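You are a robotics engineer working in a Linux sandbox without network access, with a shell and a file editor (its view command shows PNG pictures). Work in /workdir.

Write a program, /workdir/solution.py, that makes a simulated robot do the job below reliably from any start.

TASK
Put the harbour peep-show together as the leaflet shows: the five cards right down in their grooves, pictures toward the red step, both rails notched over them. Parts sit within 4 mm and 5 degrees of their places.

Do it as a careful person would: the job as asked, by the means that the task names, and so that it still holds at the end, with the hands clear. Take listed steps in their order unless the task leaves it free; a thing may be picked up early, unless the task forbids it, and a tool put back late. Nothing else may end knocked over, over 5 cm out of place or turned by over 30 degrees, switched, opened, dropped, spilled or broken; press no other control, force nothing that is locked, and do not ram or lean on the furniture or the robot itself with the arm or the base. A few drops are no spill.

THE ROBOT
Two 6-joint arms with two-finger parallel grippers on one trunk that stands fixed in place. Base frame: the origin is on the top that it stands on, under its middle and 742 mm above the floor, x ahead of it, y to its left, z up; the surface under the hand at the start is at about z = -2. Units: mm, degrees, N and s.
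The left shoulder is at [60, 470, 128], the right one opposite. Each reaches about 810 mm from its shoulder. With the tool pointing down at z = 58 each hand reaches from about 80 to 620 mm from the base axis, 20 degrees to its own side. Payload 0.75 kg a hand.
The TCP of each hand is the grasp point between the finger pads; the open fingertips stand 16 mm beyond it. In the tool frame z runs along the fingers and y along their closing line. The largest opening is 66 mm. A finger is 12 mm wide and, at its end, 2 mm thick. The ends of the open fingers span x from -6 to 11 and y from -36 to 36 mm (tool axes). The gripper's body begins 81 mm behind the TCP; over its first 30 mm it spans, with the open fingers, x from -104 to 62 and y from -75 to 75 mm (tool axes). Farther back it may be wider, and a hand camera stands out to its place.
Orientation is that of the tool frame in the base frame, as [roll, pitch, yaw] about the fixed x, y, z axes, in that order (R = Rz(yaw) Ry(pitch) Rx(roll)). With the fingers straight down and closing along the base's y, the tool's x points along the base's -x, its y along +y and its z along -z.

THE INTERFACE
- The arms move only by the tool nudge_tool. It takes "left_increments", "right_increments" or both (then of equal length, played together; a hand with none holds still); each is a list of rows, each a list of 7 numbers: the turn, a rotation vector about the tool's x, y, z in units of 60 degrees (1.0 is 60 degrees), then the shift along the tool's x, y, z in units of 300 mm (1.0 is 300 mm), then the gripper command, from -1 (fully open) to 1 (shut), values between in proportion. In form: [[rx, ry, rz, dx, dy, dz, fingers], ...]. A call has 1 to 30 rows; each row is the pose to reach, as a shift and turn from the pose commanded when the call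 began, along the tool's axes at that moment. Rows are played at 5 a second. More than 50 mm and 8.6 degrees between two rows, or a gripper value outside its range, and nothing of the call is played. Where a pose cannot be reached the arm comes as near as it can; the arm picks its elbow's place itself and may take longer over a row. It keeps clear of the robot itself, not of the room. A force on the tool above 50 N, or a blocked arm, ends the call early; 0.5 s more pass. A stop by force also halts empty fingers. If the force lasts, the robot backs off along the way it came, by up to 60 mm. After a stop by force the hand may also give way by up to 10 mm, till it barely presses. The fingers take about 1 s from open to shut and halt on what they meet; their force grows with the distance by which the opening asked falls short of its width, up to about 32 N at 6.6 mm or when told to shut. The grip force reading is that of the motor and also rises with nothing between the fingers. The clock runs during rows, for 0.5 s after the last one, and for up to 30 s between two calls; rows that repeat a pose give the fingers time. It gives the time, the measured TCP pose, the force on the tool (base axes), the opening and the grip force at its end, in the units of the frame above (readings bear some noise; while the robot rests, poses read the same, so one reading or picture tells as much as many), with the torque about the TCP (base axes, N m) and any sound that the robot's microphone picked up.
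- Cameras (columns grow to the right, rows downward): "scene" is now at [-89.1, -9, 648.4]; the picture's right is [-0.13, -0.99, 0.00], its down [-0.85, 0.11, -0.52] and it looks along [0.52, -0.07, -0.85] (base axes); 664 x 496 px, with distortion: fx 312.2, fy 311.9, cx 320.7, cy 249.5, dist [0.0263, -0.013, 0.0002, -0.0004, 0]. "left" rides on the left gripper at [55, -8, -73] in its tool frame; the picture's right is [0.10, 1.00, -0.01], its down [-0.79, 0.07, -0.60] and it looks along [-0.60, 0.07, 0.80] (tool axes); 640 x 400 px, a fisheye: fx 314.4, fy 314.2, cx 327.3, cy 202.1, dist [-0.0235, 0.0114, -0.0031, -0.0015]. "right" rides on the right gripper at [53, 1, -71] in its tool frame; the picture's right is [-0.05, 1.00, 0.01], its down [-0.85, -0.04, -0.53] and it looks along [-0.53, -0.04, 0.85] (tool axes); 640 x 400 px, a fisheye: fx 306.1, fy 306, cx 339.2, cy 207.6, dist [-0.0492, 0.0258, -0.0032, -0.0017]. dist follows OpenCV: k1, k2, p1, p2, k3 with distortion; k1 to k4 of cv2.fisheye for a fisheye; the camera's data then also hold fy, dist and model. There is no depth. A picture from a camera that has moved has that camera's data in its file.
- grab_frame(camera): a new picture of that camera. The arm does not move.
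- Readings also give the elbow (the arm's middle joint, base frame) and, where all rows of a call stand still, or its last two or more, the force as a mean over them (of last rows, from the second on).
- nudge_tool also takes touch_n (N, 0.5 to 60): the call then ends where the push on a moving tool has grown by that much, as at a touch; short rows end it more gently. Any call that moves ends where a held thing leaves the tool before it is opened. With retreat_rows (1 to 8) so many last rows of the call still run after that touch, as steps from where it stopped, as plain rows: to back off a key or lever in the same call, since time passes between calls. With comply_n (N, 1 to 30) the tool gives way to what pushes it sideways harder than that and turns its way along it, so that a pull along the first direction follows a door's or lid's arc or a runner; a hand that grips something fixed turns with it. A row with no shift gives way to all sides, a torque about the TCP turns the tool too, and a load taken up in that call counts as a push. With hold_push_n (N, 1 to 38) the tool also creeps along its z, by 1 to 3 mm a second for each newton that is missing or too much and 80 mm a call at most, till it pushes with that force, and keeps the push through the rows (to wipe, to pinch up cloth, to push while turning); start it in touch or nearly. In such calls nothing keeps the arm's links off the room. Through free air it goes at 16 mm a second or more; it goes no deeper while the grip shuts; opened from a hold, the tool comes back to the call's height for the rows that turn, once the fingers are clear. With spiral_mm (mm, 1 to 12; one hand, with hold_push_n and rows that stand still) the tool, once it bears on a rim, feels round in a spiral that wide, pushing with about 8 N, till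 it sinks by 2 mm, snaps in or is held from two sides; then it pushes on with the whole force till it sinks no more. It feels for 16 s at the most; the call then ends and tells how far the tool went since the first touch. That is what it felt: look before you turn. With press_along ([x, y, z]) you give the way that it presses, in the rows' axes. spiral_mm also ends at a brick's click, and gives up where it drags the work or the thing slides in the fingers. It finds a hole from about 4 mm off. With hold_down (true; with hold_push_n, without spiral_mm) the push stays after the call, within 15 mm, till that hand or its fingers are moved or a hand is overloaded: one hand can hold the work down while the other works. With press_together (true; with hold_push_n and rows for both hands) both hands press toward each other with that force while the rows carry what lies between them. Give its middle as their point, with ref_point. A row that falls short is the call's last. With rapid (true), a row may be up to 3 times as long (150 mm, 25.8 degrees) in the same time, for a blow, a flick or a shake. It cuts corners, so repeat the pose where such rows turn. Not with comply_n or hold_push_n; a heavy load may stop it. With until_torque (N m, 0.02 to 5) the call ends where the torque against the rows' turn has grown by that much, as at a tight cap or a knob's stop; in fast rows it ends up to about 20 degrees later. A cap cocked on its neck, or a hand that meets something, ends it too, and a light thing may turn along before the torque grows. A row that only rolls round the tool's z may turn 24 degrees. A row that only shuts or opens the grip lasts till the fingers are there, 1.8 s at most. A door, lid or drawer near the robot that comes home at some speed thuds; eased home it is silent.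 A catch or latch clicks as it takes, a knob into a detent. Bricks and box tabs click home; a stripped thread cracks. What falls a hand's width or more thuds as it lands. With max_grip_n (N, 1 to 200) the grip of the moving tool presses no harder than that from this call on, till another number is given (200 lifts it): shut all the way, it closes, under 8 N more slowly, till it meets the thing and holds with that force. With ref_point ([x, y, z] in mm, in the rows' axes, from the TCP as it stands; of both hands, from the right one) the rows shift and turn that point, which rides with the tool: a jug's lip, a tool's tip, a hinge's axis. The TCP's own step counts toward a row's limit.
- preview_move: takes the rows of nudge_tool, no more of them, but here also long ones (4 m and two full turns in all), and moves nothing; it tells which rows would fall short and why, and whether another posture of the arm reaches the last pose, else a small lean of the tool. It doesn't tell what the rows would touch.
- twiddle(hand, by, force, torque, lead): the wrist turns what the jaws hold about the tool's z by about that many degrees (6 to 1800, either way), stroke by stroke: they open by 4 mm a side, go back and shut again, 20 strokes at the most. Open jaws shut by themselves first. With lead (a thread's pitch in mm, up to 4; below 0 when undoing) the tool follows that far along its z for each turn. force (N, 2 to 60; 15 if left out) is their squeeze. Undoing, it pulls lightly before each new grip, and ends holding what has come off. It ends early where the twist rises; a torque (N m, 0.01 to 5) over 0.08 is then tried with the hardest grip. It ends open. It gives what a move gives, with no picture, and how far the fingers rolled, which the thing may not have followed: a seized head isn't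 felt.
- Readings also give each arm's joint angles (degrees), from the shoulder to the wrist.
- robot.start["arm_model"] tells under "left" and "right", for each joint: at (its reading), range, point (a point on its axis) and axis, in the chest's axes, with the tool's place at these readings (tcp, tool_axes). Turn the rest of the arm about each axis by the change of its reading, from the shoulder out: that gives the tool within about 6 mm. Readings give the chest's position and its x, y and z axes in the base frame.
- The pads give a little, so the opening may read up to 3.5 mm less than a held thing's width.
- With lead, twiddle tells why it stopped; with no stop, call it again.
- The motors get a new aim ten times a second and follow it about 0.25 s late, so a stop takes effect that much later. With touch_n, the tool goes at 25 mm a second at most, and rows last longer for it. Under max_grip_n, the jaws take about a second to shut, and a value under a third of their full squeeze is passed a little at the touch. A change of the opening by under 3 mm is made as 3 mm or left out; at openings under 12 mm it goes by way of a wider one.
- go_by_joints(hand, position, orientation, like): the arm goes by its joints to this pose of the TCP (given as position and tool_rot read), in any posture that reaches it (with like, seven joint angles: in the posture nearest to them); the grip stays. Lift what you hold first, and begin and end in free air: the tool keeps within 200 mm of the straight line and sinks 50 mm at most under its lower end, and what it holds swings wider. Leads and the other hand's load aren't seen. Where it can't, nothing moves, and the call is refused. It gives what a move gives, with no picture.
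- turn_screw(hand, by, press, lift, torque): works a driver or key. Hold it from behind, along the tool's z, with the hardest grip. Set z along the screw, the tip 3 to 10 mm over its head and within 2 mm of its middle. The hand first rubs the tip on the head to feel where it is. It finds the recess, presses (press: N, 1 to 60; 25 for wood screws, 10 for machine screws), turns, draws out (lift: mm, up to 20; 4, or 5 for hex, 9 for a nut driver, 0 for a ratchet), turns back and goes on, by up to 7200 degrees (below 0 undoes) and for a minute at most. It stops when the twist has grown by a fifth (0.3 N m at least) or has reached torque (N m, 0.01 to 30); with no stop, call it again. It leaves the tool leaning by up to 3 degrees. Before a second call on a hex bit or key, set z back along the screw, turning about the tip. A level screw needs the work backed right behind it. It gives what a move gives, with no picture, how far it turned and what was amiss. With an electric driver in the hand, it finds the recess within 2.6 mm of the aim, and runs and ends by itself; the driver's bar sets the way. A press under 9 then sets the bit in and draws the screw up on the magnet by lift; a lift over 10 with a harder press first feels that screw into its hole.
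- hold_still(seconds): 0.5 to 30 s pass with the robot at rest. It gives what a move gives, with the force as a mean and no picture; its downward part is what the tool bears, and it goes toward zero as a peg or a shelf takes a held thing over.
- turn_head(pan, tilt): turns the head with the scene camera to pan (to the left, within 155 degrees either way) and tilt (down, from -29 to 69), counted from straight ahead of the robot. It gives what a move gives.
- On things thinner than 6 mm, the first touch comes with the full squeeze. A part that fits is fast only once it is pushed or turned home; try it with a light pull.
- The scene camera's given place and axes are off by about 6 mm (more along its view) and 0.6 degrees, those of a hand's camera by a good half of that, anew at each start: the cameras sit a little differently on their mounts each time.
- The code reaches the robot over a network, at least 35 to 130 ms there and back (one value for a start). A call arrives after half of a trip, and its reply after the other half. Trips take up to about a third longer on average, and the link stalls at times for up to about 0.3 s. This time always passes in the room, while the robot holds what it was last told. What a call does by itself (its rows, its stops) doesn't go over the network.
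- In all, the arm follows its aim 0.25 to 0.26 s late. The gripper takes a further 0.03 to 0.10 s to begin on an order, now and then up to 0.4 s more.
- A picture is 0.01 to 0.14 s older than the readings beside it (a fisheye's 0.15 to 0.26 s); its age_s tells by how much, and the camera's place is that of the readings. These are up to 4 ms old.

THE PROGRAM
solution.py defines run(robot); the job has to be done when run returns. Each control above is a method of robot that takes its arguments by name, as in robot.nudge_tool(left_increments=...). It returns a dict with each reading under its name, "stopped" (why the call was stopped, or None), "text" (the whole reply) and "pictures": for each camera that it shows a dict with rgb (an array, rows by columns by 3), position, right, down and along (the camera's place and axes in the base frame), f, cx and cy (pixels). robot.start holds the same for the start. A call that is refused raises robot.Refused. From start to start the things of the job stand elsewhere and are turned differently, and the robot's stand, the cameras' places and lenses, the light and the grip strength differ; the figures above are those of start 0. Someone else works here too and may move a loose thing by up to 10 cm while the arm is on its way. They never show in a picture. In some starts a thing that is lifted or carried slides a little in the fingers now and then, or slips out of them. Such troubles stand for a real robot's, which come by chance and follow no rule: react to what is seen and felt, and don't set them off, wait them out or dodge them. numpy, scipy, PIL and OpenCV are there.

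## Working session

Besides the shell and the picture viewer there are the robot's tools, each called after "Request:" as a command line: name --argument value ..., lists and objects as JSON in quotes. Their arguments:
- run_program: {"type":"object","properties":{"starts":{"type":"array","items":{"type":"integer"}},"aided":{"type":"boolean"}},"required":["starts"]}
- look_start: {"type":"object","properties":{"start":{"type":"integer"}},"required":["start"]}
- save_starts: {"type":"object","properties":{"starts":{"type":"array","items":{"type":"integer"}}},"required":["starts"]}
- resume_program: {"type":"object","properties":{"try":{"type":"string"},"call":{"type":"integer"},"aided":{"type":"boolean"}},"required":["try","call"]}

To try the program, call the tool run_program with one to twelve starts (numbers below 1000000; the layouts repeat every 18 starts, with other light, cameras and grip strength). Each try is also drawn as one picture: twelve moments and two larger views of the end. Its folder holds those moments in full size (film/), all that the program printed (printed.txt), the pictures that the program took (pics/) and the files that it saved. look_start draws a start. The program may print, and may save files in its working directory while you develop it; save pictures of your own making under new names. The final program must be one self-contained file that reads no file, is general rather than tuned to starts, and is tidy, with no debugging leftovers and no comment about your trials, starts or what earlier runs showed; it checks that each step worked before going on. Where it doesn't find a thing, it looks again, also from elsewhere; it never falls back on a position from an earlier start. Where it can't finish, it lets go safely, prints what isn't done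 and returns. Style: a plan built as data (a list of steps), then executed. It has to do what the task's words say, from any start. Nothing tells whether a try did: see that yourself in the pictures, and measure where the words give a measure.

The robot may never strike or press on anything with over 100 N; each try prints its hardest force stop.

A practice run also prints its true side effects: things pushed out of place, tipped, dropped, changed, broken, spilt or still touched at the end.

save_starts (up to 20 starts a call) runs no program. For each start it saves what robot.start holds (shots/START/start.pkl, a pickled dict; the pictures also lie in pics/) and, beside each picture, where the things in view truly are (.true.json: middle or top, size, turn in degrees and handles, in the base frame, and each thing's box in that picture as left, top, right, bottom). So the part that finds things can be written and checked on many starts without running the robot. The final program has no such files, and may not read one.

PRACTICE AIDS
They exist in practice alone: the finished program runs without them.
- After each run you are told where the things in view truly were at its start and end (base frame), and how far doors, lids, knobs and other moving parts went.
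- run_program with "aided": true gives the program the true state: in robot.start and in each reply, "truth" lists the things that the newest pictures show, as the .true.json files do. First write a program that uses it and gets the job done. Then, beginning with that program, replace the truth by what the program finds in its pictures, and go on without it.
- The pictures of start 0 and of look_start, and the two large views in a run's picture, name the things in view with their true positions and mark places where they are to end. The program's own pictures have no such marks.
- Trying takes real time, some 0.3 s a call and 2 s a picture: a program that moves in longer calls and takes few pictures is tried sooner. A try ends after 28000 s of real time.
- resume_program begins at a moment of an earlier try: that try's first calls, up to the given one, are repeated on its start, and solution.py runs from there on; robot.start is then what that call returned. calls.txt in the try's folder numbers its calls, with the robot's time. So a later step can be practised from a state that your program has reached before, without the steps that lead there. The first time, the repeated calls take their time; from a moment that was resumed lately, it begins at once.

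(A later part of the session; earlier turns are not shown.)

Request:
run_program --starts '[63,32,200,201,202,203,204,205,206,207,208,209]'

```text
start 63: the program ran to its end; ended at 375 s after 368 calls; force stops 0; side effects: none; picture: runs/018_start63/film.png
truly, at the start (base frame, mm): yellow sky card middle [388.0, -208.0, 58.0], turned -86.0 degrees; green hills card middle [164.0, 191.0, 49.0], turned -86.0 degrees; red houses card middle [355.0, 215.0, 52.0], turned -86.0 degrees; blue boat card middle [282.0, -207.0, 54.0], turned -86.0 degrees; purple curtain card middle [260.0, 181.0, 58.0], turned -86.0 degrees; notched rail middle [212.0, -239.0, 17.0], turned 13.0 degrees; notched rail middle [84.0, -191.0, 4.0], turned -22.0 degrees; peep-show board middle [276.0, -10.0, 9.0], turned -86.0 degrees; grooved stage middle [218.0, -14.0, 27.0], turned -86.0 degrees; peep-show leaflet middle [553.0, 15.0, 123.0], turned -85.0 degrees; round brush middle [709.0, -70.0, 228.0], turned -1.0 degrees; sap green pigment jar middle [731.0, 140.0, 184.0], turned 139.0 degrees; round brush middle [737.0, -109.0, 235.0], turned -1.0 degrees; grey stoneware pot middle [742.0, -75.0, 182.0], turned -1.0 degrees; round brush middle [747.0, -42.0, 221.0], turned -1.0 degrees; round brush middle [774.0, -79.0, 214.0], turned -1.0 degrees
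truly, at the end (base frame, mm): yellow sky card middle [277.0, -9.0, 70.0], turned -85.0 degrees; green hills card middle [250.0, -9.0, 61.0], turned -86.0 degrees; red houses card middle [223.0, -11.0, 64.0], turned -85.0 degrees; blue boat card middle [197.0, -15.0, 66.0], turned -86.0 degrees; purple curtain card middle [170.0, -17.0, 70.0], turned -86.0 degrees; notched rail middle [228.0, -63.0, 121.0], turned -85.0 degrees; notched rail middle [219.0, 37.0, 121.0], turned 95.0 degrees; grooved stage middle [218.0, -14.0, 27.0], turned -86.0 degrees; peep-show board middle [276.0, -10.0, 9.0], turned -86.0 degrees
The peep-show is together.
cpu 83 looks 79

start 32: the program ran to its end; ended at 392 s after 369 calls; force stops 0; side effects: none; picture: runs/018_start32/film.png
truly, at the start (base frame, mm): yellow sky card middle [377.0, -266.0, 63.0], turned -92.0 degrees; green hills card middle [200.0, 156.0, 54.0], turned -92.0 degrees; red houses card middle [392.0, 158.0, 57.0], turned -92.0 degrees; blue boat card middle [272.0, -253.0, 59.0], turned -92.0 degrees; purple curtain card middle [294.0, 136.0, 63.0], turned -92.0 degrees; notched rail middle [198.0, -276.0, 22.0], turned 169.0 degrees; notched rail middle [82.0, -276.0, 16.0], turned 76.0 degrees; peep-show board middle [288.0, -56.0, 14.0], turned -92.0 degrees; grooved stage middle [230.0, -54.0, 32.0], turned -92.0 degrees; peep-show leaflet middle [558.0, -66.0, 128.0], turned -92.0 degrees; round brush middle [768.0, -234.0, 252.0], turned -52.0 degrees; round brush middle [782.0, -181.0, 244.0], turned -52.0 degrees; grey stoneware pot middle [802.0, -214.0, 193.0], turned -52.0 degrees; round brush middle [820.0, -244.0, 229.0], turned -52.0 degrees; yellow t-shirt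 middle [295.0, -683.0, 32.0], its own corners (two of the hem, then the upper outer ends) [[233.0, -686.0, 1.0], [287.0, -688.0, 1.0], [325.0, -786.0, 1.0], [244.0, -611.0, 1.0]], the middle of its top edge [386.0, -700.0, 4.0], 20% lying open; round brush middle [834.0, -195.0, 237.0], turned -52.0 degrees
truly, at the end (base frame, mm): yellow sky card middle [290.0, -56.0, 74.0], turned -92.0 degrees; green hills card middle [263.0, -52.0, 66.0], turned -92.0 degrees; red houses card middle [236.0, -52.0, 69.0], turned -92.0 degrees; blue boat card middle [209.0, -53.0, 71.0], turned -92.0 degrees; purple curtain card middle [182.0, -52.0, 74.0], turned -92.0 degrees; notched rail middle [235.0, -104.0, 126.0], turned 88.0 degrees; notched rail middle [238.0, -4.0, 126.0], turned 88.0 degrees; grooved stage middle [230.0, -54.0, 32.0], turned -92.0 degrees; peep-show board middle [288.0, -56.0, 14.0], turned -92.0 degrees
The peep-show is together.
cpu 89 looks 79

start 200: the program ran to its end; ended at 394 s after 372 calls; force stops 0; side effects: none; picture: runs/018_start200/film.png
truly, at the start (base frame, mm): yellow sky card middle [399.0, -297.0, 66.0], turned -95.0 degrees; green hills card middle [241.0, 135.0, 57.0], turned -95.0 degrees; red houses card middle [434.0, 128.0, 60.0], turned -95.0 degrees; blue boat card middle [294.0, -278.0, 62.0], turned -95.0 degrees; purple curtain card middle [335.0, 110.0, 66.0], turned -95.0 degrees; notched rail middle [210.0, -298.0, 24.0], turned 13.0 degrees; notched rail middle [90.0, -206.0, 11.0], turned -59.0 degrees; grooved stage middle [261.0, -77.0, 34.0], turned -95.0 degrees; peep-show board middle [320.0, -82.0, 16.0], turned -95.0 degrees; peep-show leaflet middle [589.0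, -105.0, 131.0], turned -95.0 degrees
truly, at the end (base frame, mm): yellow sky card middle [321.0, -81.0, 77.0], turned -95.0 degrees; green hills card middle [294.0, -77.0, 68.0], turned -95.0 degrees; red houses card middle [267.0, -75.0, 71.0], turned -95.0 degrees; blue boat card middle [240.0, -74.0, 73.0], turned -95.0 degrees; purple curtain card middle [214.0, -72.0, 77.0], turned -95.0 degrees; notched rail middle [263.0, -126.0, 129.0], turned -95.0 degrees; notched rail middle [271.0, -26.0, 129.0], turned -95.0 degrees; grooved stage middle [262.0, -76.0, 34.0], turned -95.0 degrees; peep-show board middle [320.0, -82.0, 16.0], turned -95.0 degrees
The peep-show is together.
cpu 90 looks 80

start 201: the program ran to its end; ended at 409 s after 375 calls; force stops 0; side effects: none; picture: runs/018_start201/film.png
truly, at the start (base frame, mm): yellow sky card middle [450.0, -294.0, 67.0], turned -91.0 degrees; green hills card middle [262.0, 126.0, 58.0], turned -91.0 degrees; red houses card middle [455.0, 133.0, 61.0], turned -91.0 degrees; blue boat card middle [343.0, -283.0, 63.0], turned -91.0 degrees; purple curtain card middle [360.0, 108.0, 67.0], turned -91.0 degrees; notched rail middle [282.0, -304.0, 25.0], turned -179.0 degrees; notched rail middle [133.0, -273.0, 12.0], turned -59.0 degrees; grooved stage middle [297.0, -84.0, 35.0], turned -91.0 degrees; peep-show board middle [356.0, -85.0, 17.0], turned -91.0 degrees; peep-show leaflet middle [626.0, -88.0, 131.0], turned -91.0 degrees; round brush middle [775.0, -206.0, 247.0], turned -2.0 degrees; round brush middle [805.0, -251.0, 254.0], turned -2.0 degrees; grey stoneware pot middle [812.0, -212.0, 196.0], turned -2.0 degrees; round brush middle [818.0, -176.0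, 239.0], turned -2.0 degrees
truly, at the end (base frame, mm): yellow sky card middle [357.0, -85.0, 78.0], turned -91.0 degrees; green hills card middle [330.0, -83.0, 69.0], turned -91.0 degrees; red houses card middle [303.0, -83.0, 72.0], turned -91.0 degrees; blue boat card middle [276.0, -85.0, 74.0], turned -91.0 degrees; purple curtain card middle [249.0, -85.0, 78.0], turned -91.0 degrees; notched rail middle [303.0, -135.0, 130.0], turned 90.0 degrees; notched rail middle [303.0, -35.0, 130.0], turned 89.0 degrees; grooved stage middle [297.0, -85.0, 35.0], turned -91.0 degrees; peep-show board middle [356.0, -85.0, 17.0], turned -91.0 degrees
[gre 3]The peep-show is together.
cpu 87 looks 80

start 202: the program ran to its end; ended at 382 s after 375 calls; force stops 0; side effects: none; picture: runs/018_start202/film.png
truly, at the start (base frame, mm): yellow sky card middle [403.0, -248.0, 61.0], turned -96.0 degrees; green hills card middle [258.0, 170.0, 52.0], turned -96.0 degrees; red houses card middle [443.0, 160.0, 55.0], turned -96.0 degrees; blue boat card middle [302.0, -229.0, 57.0], turned -96.0 degrees; purple curtain card middle [347.0, 145.0, 61.0], turned -96.0 degrees; notched rail middle [240.0, -246.0, 21.0], turned -19.0 degrees; notched rail middle [131.0, -208.0, 16.0], turned 47.0 degrees; grooved stage middle [274.0, -35.0, 30.0], turned -96.0 degrees; peep-show board middle [330.0, -40.0, 13.0], turned -96.0 degrees; peep-show leaflet middle [598.0, -59.0, 128.0], turned -93.0 degrees; round brush middle [739.0, -211.0, 237.0], turned -12.0 degrees
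truly, at the end (base frame, mm): yellow sky card middle [331.0, -41.0, 72.0], turned -96.0 degrees; green hills card middle [305.0, -36.0, 63.0], turned -95.0 degrees; red houses card middle [279.0, -34.0, 66.0], turned -95.0 degrees; blue boat card middle [253.0, -33.0, 68.0], turned -95.0 degrees; purple curtain card middle [228.0, -30.0, 72.0], turned -95.0 degrees; notched rail middle [275.0, -83.0, 121.0], turned 84.0 degrees; notched rail middle [284.0, 13.0, 121.0], turned 85.0 degrees; grooved stage middle [274.0, -35.0, 30.0], turned -95.0 degrees; peep-show board middle [330.0, -40.0, 13.0], turned -96.0 degrees
The peep-show is together.
cpu 79 looks 80

start 203: the program ran to its end; ended at 392 s after 370 calls; force stops 0; side effects: none; picture: runs/018_start203/film.png
truly, at the start (base frame, mm): yellow sky card middle [406.0, -220.0, 58.0], turned -85.0 degrees; green hills card middle [175.0, 182.0, 50.0], turned -85.0 degrees; red houses card middle [368.0, 208.0, 52.0], turned -85.0 degrees; blue boat card middle [298.0, -220.0, 55.0], turned -85.0 degrees; purple curtain card middle [272.0, 173.0, 58.0], turned -85.0 degrees; notched rail middle [238.0, -252.0, 17.0], turned -6.0 degrees; notched rail middle [178.0, -209.0, 17.0], turned 29.0 degrees; peep-show board middle [290.0, -20.0, 9.0], turned -85.0 degrees; grooved stage middle [231.0, -26.0, 27.0], turned -85.0 degrees; peep-show leaflet middle [568.0, -20.0, 123.0], turned -85.0 degrees
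truly, at the end (base frame, mm): yellow sky card middle [291.0, -19.0, 70.0], turned -85.0 degrees; green hills card middle [264.0, -20.0, 61.0], turned -85.0 degrees; red houses card middle [237.0, -23.0, 64.0], turned -85.0 degrees; blue boat card middle [210.0, -27.0, 66.0], turned -85.0 degrees; purple curtain card middle [183.0, -30.0, 70.0], turned -85.0 degrees; notched rail middle [242.0, -75.0, 122.0], turned -85.0 degrees; notched rail middle [233.0, 26.0, 122.0], turned -84.0 degrees; grooved stage middle [231.0, -26.0, 27.0], turned -85.0 degrees; peep-show board middle [290.0, -20.0, 9.0], turned -85.0 degrees
[red 3][fir 4]The peep-show is together.
cpu 85 looks 79

start 204: the program ran to its end; ended at 396 s after 372 calls; force stops 0; side effects: none; picture: runs/018_start204/film.png
truly, at the start (base frame, mm): yellow sky card middle [450.0, -251.0, 61.0], turned -92.0 degrees; green hills card middle [275.0, 159.0, 52.0], turned -92.0 degrees; red houses card middle [463.0, 162.0, 55.0], turned -92.0 degrees; blue boat card middle [347.0, -239.0, 57.0], turned -92.0 degrees; purple curtain card middle [369.0, 140.0, 61.0], turned -92.0 degrees; notched rail middle [296.0, -237.0, 21.0], turned 177.0 degrees; notched rail middle [193.0, -218.0, 18.0], turned 143.0 degrees; grooved stage middle [305.0, -46.0, 30.0], turned -92.0 degrees; peep-show board middle [362.0, -47.0, 13.0], turned -92.0 degrees; peep-show leaflet middle [632.0, -55.0, 128.0], turned -92.0 degrees
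truly, at the end (base frame, mm): yellow sky card middle [363.0, -47.0, 72.0], turned -92.0 degrees; green hills card middle [337.0, -44.0, 64.0], turned -92.0 degrees; red houses card middle [311.0, -45.0, 66.0], turned -92.0 degrees; blue boat card middle [285.0, -46.0, 68.0], turned -92.0 degrees; purple curtain card middle [259.0, -45.0, 72.0], turned -92.0 degrees; notched rail middle [310.0, -95.0, 122.0], turned -91.0 degrees; notched rail middle [312.0, 2.0, 122.0], turned -91.0 degrees; grooved stage middle [305.0, -46.0, 30.0], turned -92.0 degrees; peep-show board middle [362.0, -47.0, 13.0], turned -92.0 degrees
[red 6]The peep-show is together.
cpu 93 looks 80

start 205: the program ran to its end; ended at 411 s after 367 calls; force stops 0; side effects: none; picture: runs/018_start205/film.png
truly, at the start (base frame, mm): yellow sky card middle [457.0, -233.0, 63.0], turned -84.0 degrees; green hills card middle [233.0, 147.0, 55.0], turned -84.0 degrees; red houses card middle [416.0, 174.0, 57.0], turned -84.0 degrees; blue boat card middle [355.0, -234.0, 59.0], turned -84.0 degrees; purple curtain card middle [326.0, 140.0, 63.0], turned -84.0 degrees; notched rail middle [302.0, -238.0, 24.0], turned -167.0 degrees; notched rail middle [218.0, -254.0, 24.0], turned -40.0 degrees; grooved stage middle [289.0, -50.0, 33.0], turned -84.0 degrees; peep-show board middle [345.0, -44.0, 16.0], turned -84.0 degrees; peep-show leaflet middle [612.0, 64.0, 131.0], turned -84.0 degrees
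truly, at the end (base frame, mm): yellow sky card middle [346.0, -44.0, 74.0], turned -84.0 degrees; green hills card middle [320.0, -44.0, 66.0], turned -84.0 degrees; red houses card middle [294.0, -47.0, 68.0], turned -84.0 degrees; blue boat card middle [269.0, -51.0, 71.0], turned -84.0 degrees; purple curtain card middle [243.0, -53.0, 74.0], turned -84.0 degrees; notched rail middle [290.0, -1.0, 124.0], turned 96.0 degrees; notched rail middle [299.0, -96.0, 124.0], turned -85.0 degrees; grooved stage middle [289.0, -49.0, 33.0], turned -85.0 degrees; peep-show board middle [345.0, -44.0, 16.0], turned -84.0 degrees; peep-show leaflet middle [612.0, 64.0, 131.0], turned -84.0 degrees
[red 3]The peep-show is together.
cpu 92 looks 79

start 206: the program ran to its end; ended at 416 s after 371 calls; force stops 0; side effects: none; picture: runs/018_start206/film.png
truly, at the start (base frame, mm): yellow sky card middle [391.0, -283.0, 60.0], turned -96.0 degrees; green hills card middle [248.0, 139.0, 52.0], turned -96.0 degrees; red houses card middle [435.0, 128.0, 54.0], turned -96.0 degrees; blue boat card middle [291.0, -263.0, 57.0], turned -96.0 degrees; purple curtain card middle [338.0, 113.0, 60.0], turned -96.0 degrees; notched rail middle [235.0, -259.0, 20.0], turned 176.0 degrees; notched rail middle [130.0, -275.0, 17.0], turned -116.0 degrees; grooved stage middle [263.0, -67.0, 30.0], turned -96.0 degrees; peep-show board middle [320.0, -73.0, 12.0], turned -96.0 degrees; peep-show leaflet middle [589.0, -69.0, 127.0], turned -97.0 degrees
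truly, at the end (base frame, mm): yellow sky card middle [321.0, -72.0, 71.0], turned -96.0 degrees; green hills card middle [295.0, -67.0, 63.0], turned -96.0 degrees; red houses card middle [269.0, -66.0, 66.0], turned -96.0 degrees; blue boat card middle [243.0, -65.0, 68.0], turned -96.0 degrees; purple curtain card middle [217.0, -62.0, 71.0], turned -96.0 degrees; notched rail middle [264.0, -115.0, 121.0], turned -96.0 degrees; notched rail middle [274.0, -19.0, 121.0], turned -96.0 degrees; grooved stage middle [263.0, -67.0, 30.0], turned -96.0 degrees; peep-show board middle [320.0, -73.0, 12.0], turned -96.0 degrees; peep-show leaflet middle [589.0, -69.0, 127.0], turned -97.0 degrees
[gre 5]The peep-show is together.
cpu 88 looks 79

start 207: the program ran to its end; ended at 420 s after 369 calls; force stops 0; side effects: none; picture: runs/018_start207/film.png
truly, at the start (base frame, mm): yellow sky card middle [388.0, -208.0, 58.0], turned -86.0 degrees; green hills card middle [164.0, 191.0, 49.0], turned -86.0 degrees; red houses card middle [355.0, 215.0, 52.0], turned -86.0 degrees; blue boat card middle [282.0, -207.0, 54.0], turned -86.0 degrees; purple curtain card middle [260.0, 181.0, 58.0], turned -86.0 degrees; notched rail middle [212.0, -239.0, 17.0], turned 13.0 degrees; notched rail middle [84.0, -191.0, 4.0], turned -22.0 degrees; peep-show board middle [276.0, -10.0, 9.0], turned -86.0 degrees; grooved stage middle [218.0, -14.0, 27.0], turned -86.0 degrees; peep-show leaflet middle [553.0, 15.0, 123.0], turned -85.0 degrees; round brush middle [709.0, -70.0, 228.0], turned -1.0 degrees; round brush middle [737.0, -109.0, 235.0], turned -1.0 degrees; sap green pigment jar middle [731.0, 140.0, 184.0], turned 139.0 degrees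; grey stoneware pot middle [742.0, -75.0, 182.0], turned -1.0 degrees; round brush middle [747.0, -42.0, 221.0], turned -1.0 degrees; round brush middle [774.0, -79.0, 214.0], turned -1.0 degrees
truly, at the end (base frame, mm): yellow sky card middle [277.0, -9.0, 70.0], turned -85.0 degrees; green hills card middle [250.0, -9.0, 61.0], turned -85.0 degrees; red houses card middle [223.0, -12.0, 64.0], turned -85.0 degrees; blue boat card middle [196.0, -15.0, 66.0], turned -85.0 degrees; purple curtain card middle [170.0, -17.0, 70.0], turned -85.0 degrees; notched rail middle [228.0, -63.0, 121.0], turned -86.0 degrees; notched rail middle [219.0, 37.0, 121.0], turned 95.0 degrees; grooved stage middle [218.0, -14.0, 27.0], turned -85.0 degrees; peep-show board middle [276.0, -10.0, 9.0], turned -86.0 degrees
The peep-show is together.
cpu 86 looks 79

start 208: the program ran to its end; ended at 409 s after 365 calls; force stops 0; side effects: none; picture: runs/018_start208/film.png
truly, at the start (base frame, mm): yellow sky card middle [393.0, -278.0, 66.0], turned -96.0 degrees; green hills card middle [244.0, 146.0, 57.0], turned -95.0 degrees; red houses card middle [432.0, 137.0, 60.0], turned -95.0 degrees; blue boat card middle [290.0, -258.0, 62.0], turned -95.0 degrees; purple curtain card middle [338.0, 121.0, 66.0], turned -96.0 degrees; notched rail middle [225.0, -273.0, 26.0], turned -165.0 degrees; notched rail middle [100.0, -236.0, 19.0], turned -125.0 degrees; grooved stage middle [261.0, -61.0, 35.0], turned -96.0 degrees; peep-show board middle [318.0, -67.0, 18.0], turned -96.0 degrees; peep-show leaflet middle [590.0, -69.0, 132.0], turned -97.0 degrees; round brush middle [787.0, -218.0, 250.0], turned 3.0 degrees
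truly, at the end (base frame, mm): yellow sky card middle [319.0, -66.0, 77.0], turned -96.0 degrees; green hills card middle [293.0, -61.0, 69.0], turned -96.0 degrees; red houses card middle [267.0, -59.0, 72.0], turned -96.0 degrees; blue boat card middle [241.0, -58.0, 74.0], turned -96.0 degrees; purple curtain card middle [214.0, -56.0, 77.0], turned -95.0 degrees; notched rail middle [262.0, -109.0, 128.0], turned 84.0 degrees; notched rail middle [271.0, -12.0, 128.0], turned -95.0 degrees; grooved stage middle [261.0, -61.0, 35.0], turned -96.0 degrees; peep-show board middle [318.0, -67.0, 18.0], turned -96.0 degrees; peep-show leaflet middle [590.0, -69.0, 132.0], turned -97.0 degrees
[yel 3]The peep-show is together.
cpu 87 looks 78

start 209: the program ran to its end; ended at 392 s after 363 calls; force stops 0; side effects: none; picture: runs/018_start209/film.png
truly, at the start (base frame, mm): yellow sky card middle [422.0, -229.0, 62.0], turned -89.0 degrees; green hills card middle [232.0, 169.0, 54.0], turned -89.0 degrees; red houses card middle [418.0, 179.0, 57.0], turned -89.0 degrees; blue boat card middle [320.0, -221.0, 59.0], turned -89.0 degrees; purple curtain card middle [324.0, 153.0, 63.0], turned -89.0 degrees; notched rail middle [243.0, -217.0, 23.0], turned 3.0 degrees; notched rail middle [123.0, -255.0, 10.0], turned 160.0 degrees; grooved stage middle [271.0, -32.0, 32.0], turned -89.0 degrees; peep-show board middle [327.0, -31.0, 15.0], turned -89.0 degrees; peep-show leaflet middle [594.0, -99.0, 130.0], turned -89.0 degrees; round brush middle [765.0, -170.0, 247.0], turned 32.0 degrees; round brush middle [784.0, -120.0, 240.0], turned 32.0 degrees; grey stoneware pot middle [799.0, -154.0, 195.0], turned 32.0 degrees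; round brush middle [816.0, -190.0, 255.0], turned 32.0 degrees; yellow t-shirt middle [363.0, -658.0, 34.0], its own corners (two of the hem, then the upper outer ends) [[301.0, -664.0, 3.0], [355.0, -663.0, 4.0], [398.0, -759.0, 3.0], [309.0, -588.0, 3.0]], the middle of its top edge [455.0, -670.0, 6.0], 20% lying open
truly, at the end (base frame, mm): yellow sky card middle [328.0, -32.0, 74.0], turned -89.0 degrees; green hills card middle [302.0, -30.0, 65.0], turned -89.0 degrees; red houses card middle [277.0, -31.0, 68.0], turned -89.0 degrees; blue boat card middle [251.0, -33.0, 70.0], turned -89.0 degrees; purple curtain card middle [225.0, -34.0, 74.0], turned -90.0 degrees; notched rail middle [277.0, -81.0, 123.0], turned 91.0 degrees; notched rail middle [276.0, 15.0, 123.0], turned -89.0 degrees; grooved stage middle [271.0, -33.0, 32.0], turned -89.0 degrees; peep-show board middle [327.0, -31.0, 15.0], turned -89.0 degrees; peep-show leaflet middle [594.0, -99.0, 130.0], turned -89.0 degrees
[sec 3]The peep-show is together.
cpu 81 looks 78
```

```bash
cd /workdir && cat src/a_geometry.py src/b_kit.py src/c_belief.py
```

```text
"""Puts the harbour peep-show together: five cards into the stage's grooves, then two rails over them.

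The parts are known by their shapes. Their edges are matched to the cameras' pictures, which tells where
they are and how far the arms' readings are off. The steps are listed in PLAN, at the end of the file.
"""
import copy
from collections import namedtuple
from functools import lru_cache
from itertools import combinations, product

import cv2
import numpy as np
from scipy.optimize import linear_sum_assignment
from scipy.spatial import ConvexHull
from scipy.spatial.transform import Rotation


# ---------------------------------------------------------------- poses

def frame(shift=(0, 0, 0), rotation=None):
    """A pose as a 4 x 4 matrix."""
    pose = np.eye(4)
    pose[:3, 3] = shift
    if rotation is not None:
        pose[:3, :3] = rotation
    return pose


def rotation_of(vector):
    return cv2.Rodrigues(np.asarray(vector, float))[0]


def vector_of(pose):
    return Rotation.from_matrix(pose[:3, :3]).as_rotvec()


def turn(axis, degrees):
    return frame(rotation=rotation_of(np.eye(3)["xyz".index(axis)] * np.radians(degrees)))


def raised(pose, height):
    return frame((0, 0, height)) @ pose


def scaled(pose, size):
    return frame(size * pose[:3, 3], pose[:3, :3])


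def inverse(pose):
    return frame(-pose[:3, :3].T @ pose[:3, 3], pose[:3, :3].T)


def carry(pose, points):
    return np.asarray(points, float) @ pose[:3, :3].T + pose[:3, 3]


def between(a, b, share):
    turned = rotation_of(share * vector_of(inverse(a) @ b))
    return frame(a[:3, 3] + share * (b[:3, 3] - a[:3, 3]), a[:3, :3] @ turned)


def apart(a, b):
    """Millimetres and degrees between two poses."""
    step = inverse(a) @ b
    return np.linalg.norm(step[:3, 3]), np.degrees(np.linalg.norm(vector_of(step)))


def adjoint(pose):
    """Takes a small shift and turn in the pose's own axes to the axes that it is given in."""
    rotation = pose[:3, :3]
    return np.block([[rotation, np.cross(pose[:3, 3], rotation.T).T], [np.zeros((3, 3)), rotation]])


def unit(vectors):
    return vectors / (np.linalg.norm(vectors, axis=-1, keepdims=True) + 1e-9)


# ---------------------------------------------------------------- solids

def box(x, y, z):
    return [(a, b, c) for a in x for b in y for c in z]


def bevelled(x, y, z, dx=0.0, dy=0.0, dz=3.0):
    """A box whose end at z[1] is narrowed by chamfers."""
    shoulder = z[1] - np.copysign(dz, z[1] - z[0])
    x, y = sorted(x), sorted(y)
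    return box(x, y, (z[0], shoulder)) + box((x[0] + dx, x[1] - dx), (y[0] + dy, y[1] - dy), z[1:])


class Shape:
    """Convex solids, each with a material, and points spread along their edges."""

    def __init__(self, solids, spacing=3.0, back=None):
        self.back = back
        self.materials = np.array([MATERIALS.index(material) for _, material in solids])
        self.corners = np.vstack([corners for corners, _ in solids])
        self.middle = (self.corners.min(0) + self.corners.max(0)) / 2
        self.centres = np.array([np.mean(corners, 0) for corners, _ in solids])
        self.radii = np.array([np.linalg.norm(c - np.mean(c, 0), axis=1).max() for c, _ in solids])
        self.planes, points, tangents, owners = [], [], [], []
        for (corners, _), material in zip(solids, self.materials):
            corners = np.unique(np.array(corners, float), axis=0)
            planes = np.unique(ConvexHull(corners).equations.round(6), axis=0)
            self.planes.append(planes)
            on = (abs(corners @ planes[:, :3].T + planes[:, 3]) < 1e-2).astype(int)
            for i, j in zip(*np.nonzero(np.triu(on @ on.T >= 2, 1))):
                edge = corners[j] - corners[i]
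                count = int(np.clip(np.linalg.norm(edge) // spacing, 1, 50))
                points.append(corners[i] + edge * (np.arange(count)[:, None] + 0.5) / count)
                tangents.append(np.tile(unit(edge), (count, 1)))
                owners.append(np.full(count, material))
        real = np.hstack(owners) != MATERIALS.index("vague")
        self.edges = np.repeat(np.arange(len(points)), [len(p) for p in points])[real]
        self.points, self.tangents = np.vstack(points)[real], np.vstack(tangents)[real]
        scatter = np.random.default_rng(0).uniform(self.corners.min(0), self.corners.max(0), (800, 3))
        self.filling = scatter[self.distance(scatter) < 0]

    def distance(self, points):
        """Roughly how far the points lie outside."""
        return np.min([(points @ planes[:, :3].T + planes[:, 3]).max(-1) for planes in self.planes], 0)

    def cast(self, eye, rays):
        """Distance, material and normal of what each ray meets first."""
        depth = np.full(len(rays), np.inf)
        material = np.zeros(len(rays), int)
        normal = np.zeros((len(rays), 3))
        sights = self.centres - eye
        passes = (sights @ rays.T) ** 2 > ((sights ** 2).sum(1) - self.radii ** 2)[:, None]
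        for index in np.nonzero(passes.any(1))[0]:
            planes, near = self.planes[index], np.nonzero(passes[index])[0]
            slope = planes[:, :3] @ rays[near].T + 1e-12
            reach = -(planes[:, :3] @ eye + planes[:, 3])[:, None] / slope
            entries = np.where(slope < 0, reach, -np.inf)
            entry, leave = entries.max(0), np.where(slope > 0, reach, np.inf).min(0)
            hit = (entry < leave) & (entry > 0) & (entry < depth[near])
            depth[near[hit]], material[near[hit]] = entry[hit], self.materials[index]
            normal[near[hit]] = planes[entries[:, hit].argmax(0), :3]
        if self.back:
            material[(normal[:, 0] > 0.9) & (material != MATERIALS.index("vague"))] = MATERIALS.index(self.back)
        return depth, material, normal


# ---------------------------------------------------------------- pictures

def tone(rgb):
    """Logarithmic colour: brightness, then two measures of hue."""
    mix = np.float32([[0.4, 0.71, 0.41], [0.55, -0.71, 0.41], [0.25, 0, -0.82]])
    return np.log(np.asarray(rgb, np.float32) + 22) @ mix


def alike(tones, rgb):
    """How near these tones are to a colour, however bright and vivid the picture is."""
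    seen, due = tones[..., 1:], tone(rgb)[1:]
    vividness = np.clip(seen @ due / (due @ due), 0.7, 2)[..., None]
    return np.exp(-(((seen / vividness - due) / 0.3) ** 2).sum(-1))


class Picture:
    """One picture with its lens; points and rays are in the camera's own axes."""

    def __init__(self, data):
        self.rgb = cv2.GaussianBlur(np.asarray(data["rgb"], np.float32), (0, 0), 0.6)
        axes = np.array([data["right"], data["down"], data["along"]]).T
        self.pose = frame(data["position"], Rotation.from_matrix(axes).as_matrix())
        self.focal = np.array([data["f"], data.get("fy", data["f"])])
        self.centre = np.array([data["cx"], data["cy"]])
        self.dist = np.r_[data.get("dist", ()), np.zeros(5)]
        self.fisheye = data.get("model") == "fisheye"
        self.size = np.array(self.rgb.shape[1::-1])
        self.sharp = tone(self.rgb)
        self.soft = tone(cv2.GaussianBlur(self.rgb, (0, 0), 1.8))
        smooth = cv2.GaussianBlur(self.rgb, (0, 0), 1.0)
        high, low = smooth.max(2), smooth.min(2)
        black = ((high < 62) & (high - low < 0.22 * high + 3)).astype(np.uint8)
        self.black = cv2.morphologyEx(black, cv2.MORPH_OPEN, np.ones((5, 5))).astype(np.float32)

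    def project(self, points):
        x, y, z = np.moveaxis(points, -1, 0)
        k = self.dist
        if self.fisheye:
            radius = np.hypot(x, y) + 1e-9
            angle = np.minimum(np.arctan2(radius, z), 1.5)
            gain = angle * np.polyval([k[3], k[2], k[1], k[0], 1], angle ** 2) / radius
            u, v = x * gain, y * gain
        else:
            z = np.maximum(z, 0.55 * np.hypot(x, y) + 1e-9)
            x, y = x / z, y / z
            r2 = x * x + y * y
            gain = np.polyval([k[4], k[1], k[0], 1], r2)
            u = x * gain + 2 * k[2] * x * y + k[3] * (r2 + 2 * x * x)
            v = y * gain + k[2] * (r2 + 2 * y * y) + 2 * k[3] * x * y
        return np.stack([u, v], -1) * self.focal + self.centre

    def rays(self, pixels):
        aim = (np.asarray(pixels, float) - self.centre) / self.focal
        flat = aim.copy()
        for _ in range(6):
            radius = np.linalg.norm(flat, axis=-1, keepdims=True) + 1e-9
            angle = radius if self.fisheye else np.arctan(radius)
            rays = np.concatenate([flat * np.sin(angle) / radius, np.cos(angle)], -1)
            flat += aim - (self.project(rays) - self.centre) / self.focal
        return rays

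    def shows(self, pixels, margin=3):
        inside = ((pixels > margin) & (pixels < self.size - 1 - margin)).all(-1)
        return inside & (np.linalg.norm((pixels - self.centre) / self.focal, axis=-1) < (0.98 if self.fisheye else 1.5))


def read(image, pixels):
    """The image's values at any array of pixel positions."""
    flat = np.asarray(pixels, np.float32).reshape(-1, 2)
    grid = np.resize(flat, (len(flat) // 1024 + 1, 1024, 2))
    values = cv2.remap(image, grid, None, cv2.INTER_LINEAR, borderMode=cv2.BORDER_REPLICATE)
    return values.reshape(-1, *image.shape[2:])[:len(flat)].reshape(*np.shape(pixels)[:-1], *image.shape[2:])
# ---------------------------------------------------------------- the kit
# Proportions of the kit; its true size is measured. Stage and board: x away from the red step, z up
# from the board's top. Cards and rails: x through the part, y along it, z up from its lower edge.

COLOURS = {
    "unknown": (0, 0, 0), "vague": (0, 0, 0), "robot": (52, 50, 44), "wood": (228, 194, 105),
    "groove": (85, 62, 28), "step": (195, 48, 38), "felt": (97, 107, 92), "ply": (200, 150, 85),
    "rail": (76, 49, 27), "card back": (185, 160, 125), "yellow": (230, 195, 50), "green": (66, 135, 54),
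    "red": (205, 54, 36), "blue": (48, 96, 175), "purple": (112, 56, 115)}
MATERIALS = list(COLOURS)
PALETTE = np.array(list(COLOURS.values()), float)
TONE_RANGES = {"rail": ((4.1, 0.07, 0.2), (5.42, 0.45, 0.92)), "wood": ((6.0, -0.15, 0.2), (7.0, 0.24, 0.85)),
               "step": ((4.9, 0.38, 0.1), (6.2, 1.3, 1.6))}

HANDS = ("left", "right")
CAMERAS = (*HANDS, "scene")
SIDE, OTHER = {"left": 1, "right": -1}, {"left": "right", "right": "left"}
CARDS = ("blue", "green", "purple", "red", "yellow")
RAILS = ("first rail", "second rail")

BOARD_X, BOARD_Y, BOARD_DEPTH = (-98.7, 221.3), (-340.2, 341.2), 14.0
HOLDERS = ((161.4, -215.1), (51.2, -205.5), (161.6, 226.8), (61.2, 201.3), (-39.3, 216.4))
PITCH = 28.0
GROOVES = 6.0 + PITCH * np.arange(2, -3, -1)
FLOOR, WALL_TOP = 11.9, 46.6
CARD_TOP, CARD_BAR, NOTCH_FLOOR, NOTCH_Y = 112.0, 96.0, 106.0, 52.1
RAIL_TOP, RAIL_TEETH = 26.8, 9.6
SCENERY = {"blue": (20, 72), "green": (42, 85), "purple": (8, CARD_BAR), "red": (18, 70)}

# The leaflet: the plane behind the board in which it is sought, its height and width, and where the five
# pictures that each add a card are, to the left of its middle and above it.
EASEL = frame((305, 0, 118)) @ turn("y", 28)
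SHEET, PANEL = (300, 420), (60, 60)
PANELS = ((50, 68), (-50, 68), (-150, 68), (150, -20), (50, -20))

# Where a part goes on its owner, how far it sinks in there, and how much farther the hand may aim to press it home.
Seat = namedtuple("Seat", "owner pose depth press")
GROOVE_SEATS = [Seat("stage", frame((x, 0, FLOOR)), WALL_TOP - FLOOR, 1.0) for x in GROOVES]
HOLDER_SEATS = [Seat("board", frame((x, y, 0)), 23.6, 0.0) for x, y in HOLDERS]
RAIL_SEATS = {side: Seat("stage", frame((GROOVES[2], sign * NOTCH_Y, FLOOR + NOTCH_FLOOR - RAIL_TEETH)) @ turn("z", 90),
                         CARD_TOP - NOTCH_FLOOR + RAIL_TEETH, 3.0) for side, sign in SIDE.items()}


def stage_shape():
    solids = [(box((-80.3, 80), (-85.4, 85.4), (0, FLOOR)), "wood"),
              (box((-78.7, -68), (-60, 60), (FLOOR, 18.2)), "step")]
    cuts = np.sort(np.r_[GROOVES - 1.9, GROOVES + 1.9, GROOVES[2] - 72.2, GROOVES[2] + 72.2])
    for side in (-1, 1):
        teeth = (side * 66, side * 76)
        solids.append((bevelled(cuts[[0, -1]], (side * 76, side * 85.4), (FLOOR, WALL_TOP), dy=2.1, dz=2.7), "wood"))
        solids += [(bevelled(x, teeth, (FLOOR, WALL_TOP), dx=2.1, dz=3.7), "wood") for x in cuts.reshape(-1, 2)]
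        solids += [(box(x, (side * 66.2, side * 76), (14, 43)), "groove") for x in cuts[1:-1].reshape(-1, 2)]
    return Shape(solids)


def board_shape():
    solids = [(box(BOARD_X, BOARD_Y, (-1, 0)), "felt"), (box(BOARD_X, BOARD_Y, (-BOARD_DEPTH, -1)), "ply")]
    for a in (-1, 1):
        for b in (-1, 1):
            solids.append((box((a * 81.6, a * 91), (b * 49.4, b * 73), (0, 6.3)), "wood"))
            solids.append((box((a * 44.5, a * 68.1), (b * 86.6, b * 96), (0, 6.3)), "wood"))
            solids += [(bevelled((x + a * 2.2, x + a * 12), (y + b * 59.2, y + b * 77.4), (0, 23.6), dx=0.8, dz=2.1),
                        "wood") for x, y in HOLDERS]
    return Shape(solids)


def card_shape(colour):
    thick, wide = (-1.6, 1.6), (-75.1, 75.1)
    sill, scenery = SCENERY.get(colour, (CARD_BAR, CARD_BAR))
    solids = [(box(thick, wide, (0, sill)), colour), (box(thick, wide, (CARD_BAR, NOTCH_FLOOR)), colour),
              (box(thick, (-45.4, 45.4), (NOTCH_FLOOR, CARD_TOP)), colour)]
    solids += [(box(thick, (side * 58.9, side * 75.1), (NOTCH_FLOOR, CARD_TOP)), colour) for side in (-1, 1)]
    if scenery > sill:
        solids += [(box(thick, (side * 62.3, side * 75.1), (sill, CARD_BAR)), colour) for side in (-1, 1)]
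        solids.append((box((-1.5, 1.5), (-62.3, 62.3), (sill, scenery)), "vague"))
    return Shape(solids, back="card back")


def rail_shape():
    notches = GROOVES - GROOVES[2]
    cuts = np.sort(np.r_[notches - 2, notches + 2, -70, 70])
    teeth = [(bevelled((-6, 6), y, (RAIL_TEETH, 0), dy=2.2, dz=4.5), "rail") for y in cuts.reshape(-1, 2)]
    return Shape(teeth + [(box((-6, 6), (-70, 70), (RAIL_TEETH, RAIL_TOP)), "rail")], spacing=2.0)


def finger_solids(opening):
    """The ends and the roots of the fingers, in tool axes and true size."""
    end = np.array(box((-0.6, 9.3), (-0.3, 1.2), (16,)) + box((-14.2, 18), (3.2, 17.4), (-25,)))
    root = np.array(box((-16, 22), (1, 26), (-22,)) + box((-30, 30), (0, 42), (-81,)))
    return [((corners + (0, opening / 2, 0)) * (1, side, 1), material)
            for side in (-1, 1) for corners, material in ((end, "robot"), (root, "vague"))]


def hand_shape(opening):
    """A gripper as the cameras see it."""
    body = [box((-40, 40), (-75, 75), (-115, -81)), box((-40, 40), (-35, 35), (-230, -115)),
            box((-108, -40), (-28, 28), (-135, -78))]
    return Shape(finger_solids(opening) + [(corners, "vague") for corners in body], spacing=2.0)


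@lru_cache(maxsize=None)
def hand_bulk(opening):
    """The room that a gripper and its camera take up."""
    body = [box((-104, 62), (-75, 75), (-200, -81)), box((35, 75), (-25, 25), (-100, -62))]
    return Shape([(corners, "robot") for corners in body + [c for c, _ in finger_solids(opening)]], spacing=8.0)


SHAPES = {"board": board_shape(), "stage": stage_shape(), **{card: card_shape(card) for card in CARDS},
          **dict.fromkeys(RAILS, rail_shape())}
# ---------------------------------------------------------------- kinematics

class Chain:
    """One arm's six joints; angles are in radians."""

    MOVING = [0, 1, 3, 4, 5, 6]

    def __init__(self, start, hand):
        model = start["arm_model"][hand]
        chest = frame(start["chest position"], np.array(start["chest axes"]).T)
        self.rest = np.radians(model["at"])[self.MOVING]
        self.limits = np.radians(model["range"])[self.MOVING]
        self.points = carry(chest, model["point"])[self.MOVING]
        self.axes = unit(np.array(model["axis"])[self.MOVING] @ chest[:3, :3].T)
        self.tool = chest @ frame(model["tcp"], np.array(model["tool_axes"]).T)
        self.tool[:3, :3] = rotation_of(vector_of(self.tool))
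        self.shoulder = self.points[1]
        self.wrist = carry(inverse(self.tool), self.points[4])

    def forward(self, joints):
        """The tool's pose, and the twist in base axes that each joint gives it."""
        pose, points, axes = np.eye(4), [], []
        for point, axis, angle in zip(self.points, self.axes, joints - self.rest):
            points.append(carry(pose, point))
            axes.append(pose[:3, :3] @ axis)
            rotation = rotation_of(axis * angle)
            pose = pose @ frame(point - rotation @ point, rotation)
        return pose @ self.tool, np.hstack([np.cross(points, axes), axes]).T

    def stretch(self, pose):
        return np.linalg.norm(carry(pose, self.wrist) - self.shoulder)

    def solve(self, goal, joints):
        """The joints that come nearest to a pose, found from those given."""
        lever = np.array([1, 1, 1, 200, 200, 200])
        for _ in range(30):
            pose, twists = self.forward(joints)
            step = inverse(pose) @ goal
            error, slopes = lever * np.r_[step[:3, 3], vector_of(step)], lever[:, None] * (adjoint(inverse(pose)) @ twists)
            if abs(error).max() < 1e-3:
                break
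            joints = joints + np.linalg.solve(slopes.T @ slopes + (100 + error @ error) * np.eye(6), slopes.T @ error)
        return joints

    def posture(self, goal):
        """The joints for a pose, with the elbow up and the wrist not flipped."""
        now, then = (carry(pose, self.wrist) - self.shoulder for pose in (self.tool, goal))
        swing = np.angle(complex(*then[:2]) / complex(*now[:2])) * self.axes[0, 2]
        joints = np.r_[self.rest[0] + swing, np.radians([10, 75, 0, 90, 0])]
        pose, twists = self.forward(joints)
        joints[5] = vector_of(goal @ inverse(pose)) @ twists[3:, 5]
        return (self.solve(goal, joints) + np.pi) % (2 * np.pi) - np.pi

    def strain(self, goal):
        """How awkward a pose is for the arm: below 1 if easy, 100 or more if it can't be taken."""
        if self.stretch(goal) > 592:
            return 100.0
        joints = self.posture(goal)
        room = np.degrees(np.minimum(joints - self.limits[:, 0], self.limits[:, 1] - joints))
        if room.min() < 5 or joints[4] < np.radians(12) or max(apart(self.forward(joints)[0], goal)) > 1:
            return 100.0
        return (max(self.stretch(goal) - 545, 0) / 30) ** 2 + (np.maximum(1 - room / 20, 0) ** 2).sum() + 0.08 * joints[5] ** 2


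# ---------------------------------------------------------------- where everything is

def spread(mm, degrees):
    """Standard deviations of a shift and a turn; each is one number, or one for every axis."""
    return np.r_[np.broadcast_to(mm, 3), np.radians(np.broadcast_to(degrees, 3))]


class Belief:
    """A Kalman filter over a tree of poses: the kit and its size, the cameras, and the arms' reading errors."""

    SLOP = spread(0.9, 0.25)

    def __init__(self, chains):
        self.chains = chains
        names = [*SHAPES, "scene camera", *(hand + part for hand in HANDS for part in ("", " arm", " camera"))]
        self.slots = {name: slice(1 + 6 * i, 7 + 6 * i) for i, name in enumerate(names)}
        self.cov = np.zeros((1 + 6 * len(names),) * 2)
        self.scale, self.cov[0, 0] = 0.95, 0.03 ** 2
        self.parent, self.local, self.joints, self.offsets = {}, {}, {}, {}
        for hand in HANDS:
            slot = self.slots[hand + " arm"]
            self.joints[hand], self.offsets[hand] = chains[hand].rest, np.zeros(6)
            self.cov[slot, slot] = np.diag(np.radians([1.0, 1.2, 1.2, 2.2, 2.2, 2.2]) ** 2)
            self.put(hand, None, np.eye(4), self.SLOP)

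    def copy(self):
        twin = copy.copy(self)
        twin.__dict__.update({key: copy.copy(value) for key, value in vars(self).items()})
        return twin

    def become(self, other):
        vars(self).update(vars(other.copy()))

    def knows(self, name):
        return name in self.local

    def forget(self, name):
        self.local.pop(name, None)
        self.parent.pop(name, None)

    def load(self, hand):
        """The part that a hand holds, if any."""
        return next((part for part in CARDS + RAILS if self.parent.get(part) == hand), None)

    def size(self, name):
        return self.scale if name in SHAPES else 1.0

    def motion(self, name):
        """A thing's pose, and its twist in base axes for a change of each unknown."""
        if name is None:
            return np.eye(4), np.zeros((6, len(self.cov)))
        pose, twists = self.motion(self.parent[name])
        if name in HANDS:
            pose, twists[:, self.slots[name + " arm"]] = self.chains[name].forward(self.joints[name] + self.offsets[name])
        pose = pose @ self.local[name]
        twists[:, self.slots[name]] = adjoint(pose)
        return pose, twists

    def pose(self, name, at=(0, 0, 0)):
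        """The pose of a thing, or of a point of its shape."""
        return self.motion(name)[0] @ frame(self.size(name) * np.array(at))

    def place(self, seat):
        return self.pose(seat.owner) @ scaled(seat.pose, self.scale)

    def goals(self, part, seat):
        """The poses in which a part sits right; a rail fits either way round."""
        return [self.place(seat) @ turn("z", way) for way in ((0, 180) if part in RAILS else (0,))]

    def relative(self, name, viewer):
        """A thing's pose as a viewer sees it, and its apparent twist in its own axes."""
        (pose, twists), (eye, eye_twists) = self.motion(name), self.motion(viewer)
        twists = adjoint(inverse(pose)) @ (twists - eye_twists)
        if name in SHAPES:
            twists[:3, 0] += carry(inverse(pose), eye[:3, 3]) / self.scale
        return inverse(eye) @ pose, twists

    def rewrite(self, name, rows):
        mapping = np.eye(len(self.cov))
        mapping[self.slots[name]] = rows
        self.cov = mapping @ self.cov @ mapping.T

    def put(self, name, parent, local, doubt, about=(0, 0, 0)):
        """Sets a thing down anew, at a pose in its parent's proportions."""
        self.parent[name], self.local[name] = parent, scaled(local, self.size(parent))
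        rows = np.zeros((6, len(self.cov)))
        if parent in SHAPES:
            rows[:3, 0] = local[:3, 3] @ local[:3, :3]
        self.rewrite(name, rows)
        self.loosen(name, doubt, self.pose(name, about))

    def hang(self, name, parent):
        """From now on the thing moves with this parent."""
        (pose, twists), (base, base_twists) = self.motion(name), self.motion(parent)
        self.parent[name], self.local[name] = parent, inverse(base) @ pose
        self.rewrite(name, adjoint(inverse(pose)) @ (twists - base_twists))

    def loosen(self, name, doubt, about=None):
        """The thing may have moved by so much, along and round the axes of the given pose."""
        root = np.diag(doubt) if about is None else adjoint(inverse(self.pose(name)) @ about) * doubt
        self.cov[self.slots[name], self.slots[name]] += root @ root.T

    def follow(self, hand, joints):
        """Takes new joint readings; what was known of the arm's passing error fades as it moves."""
        kept = np.exp(-0.01 - np.linalg.norm(joints - self.joints[hand]) / 0.6)
        self.joints[hand], self.local[hand] = joints, between(np.eye(4), self.local[hand], kept)
        self.rewrite(hand, kept * np.eye(len(self.cov))[self.slots[hand]])
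        self.loosen(hand, self.SLOP * np.sqrt(1 - kept ** 2))

    def root(self):
        values, vectors = np.linalg.eigh(self.cov)
        return vectors * np.sqrt(np.maximum(values, 0))

    def shift(self, change):
        self.scale += change[0]
        for hand in HANDS:
            self.offsets[hand] = self.offsets[hand] + change[self.slots[hand + " arm"]]
        for name, local in self.local.items():
            step = change[self.slots[name]]
            self.local[name] = local @ frame(step[:3], rotation_of(step[3:]))
```

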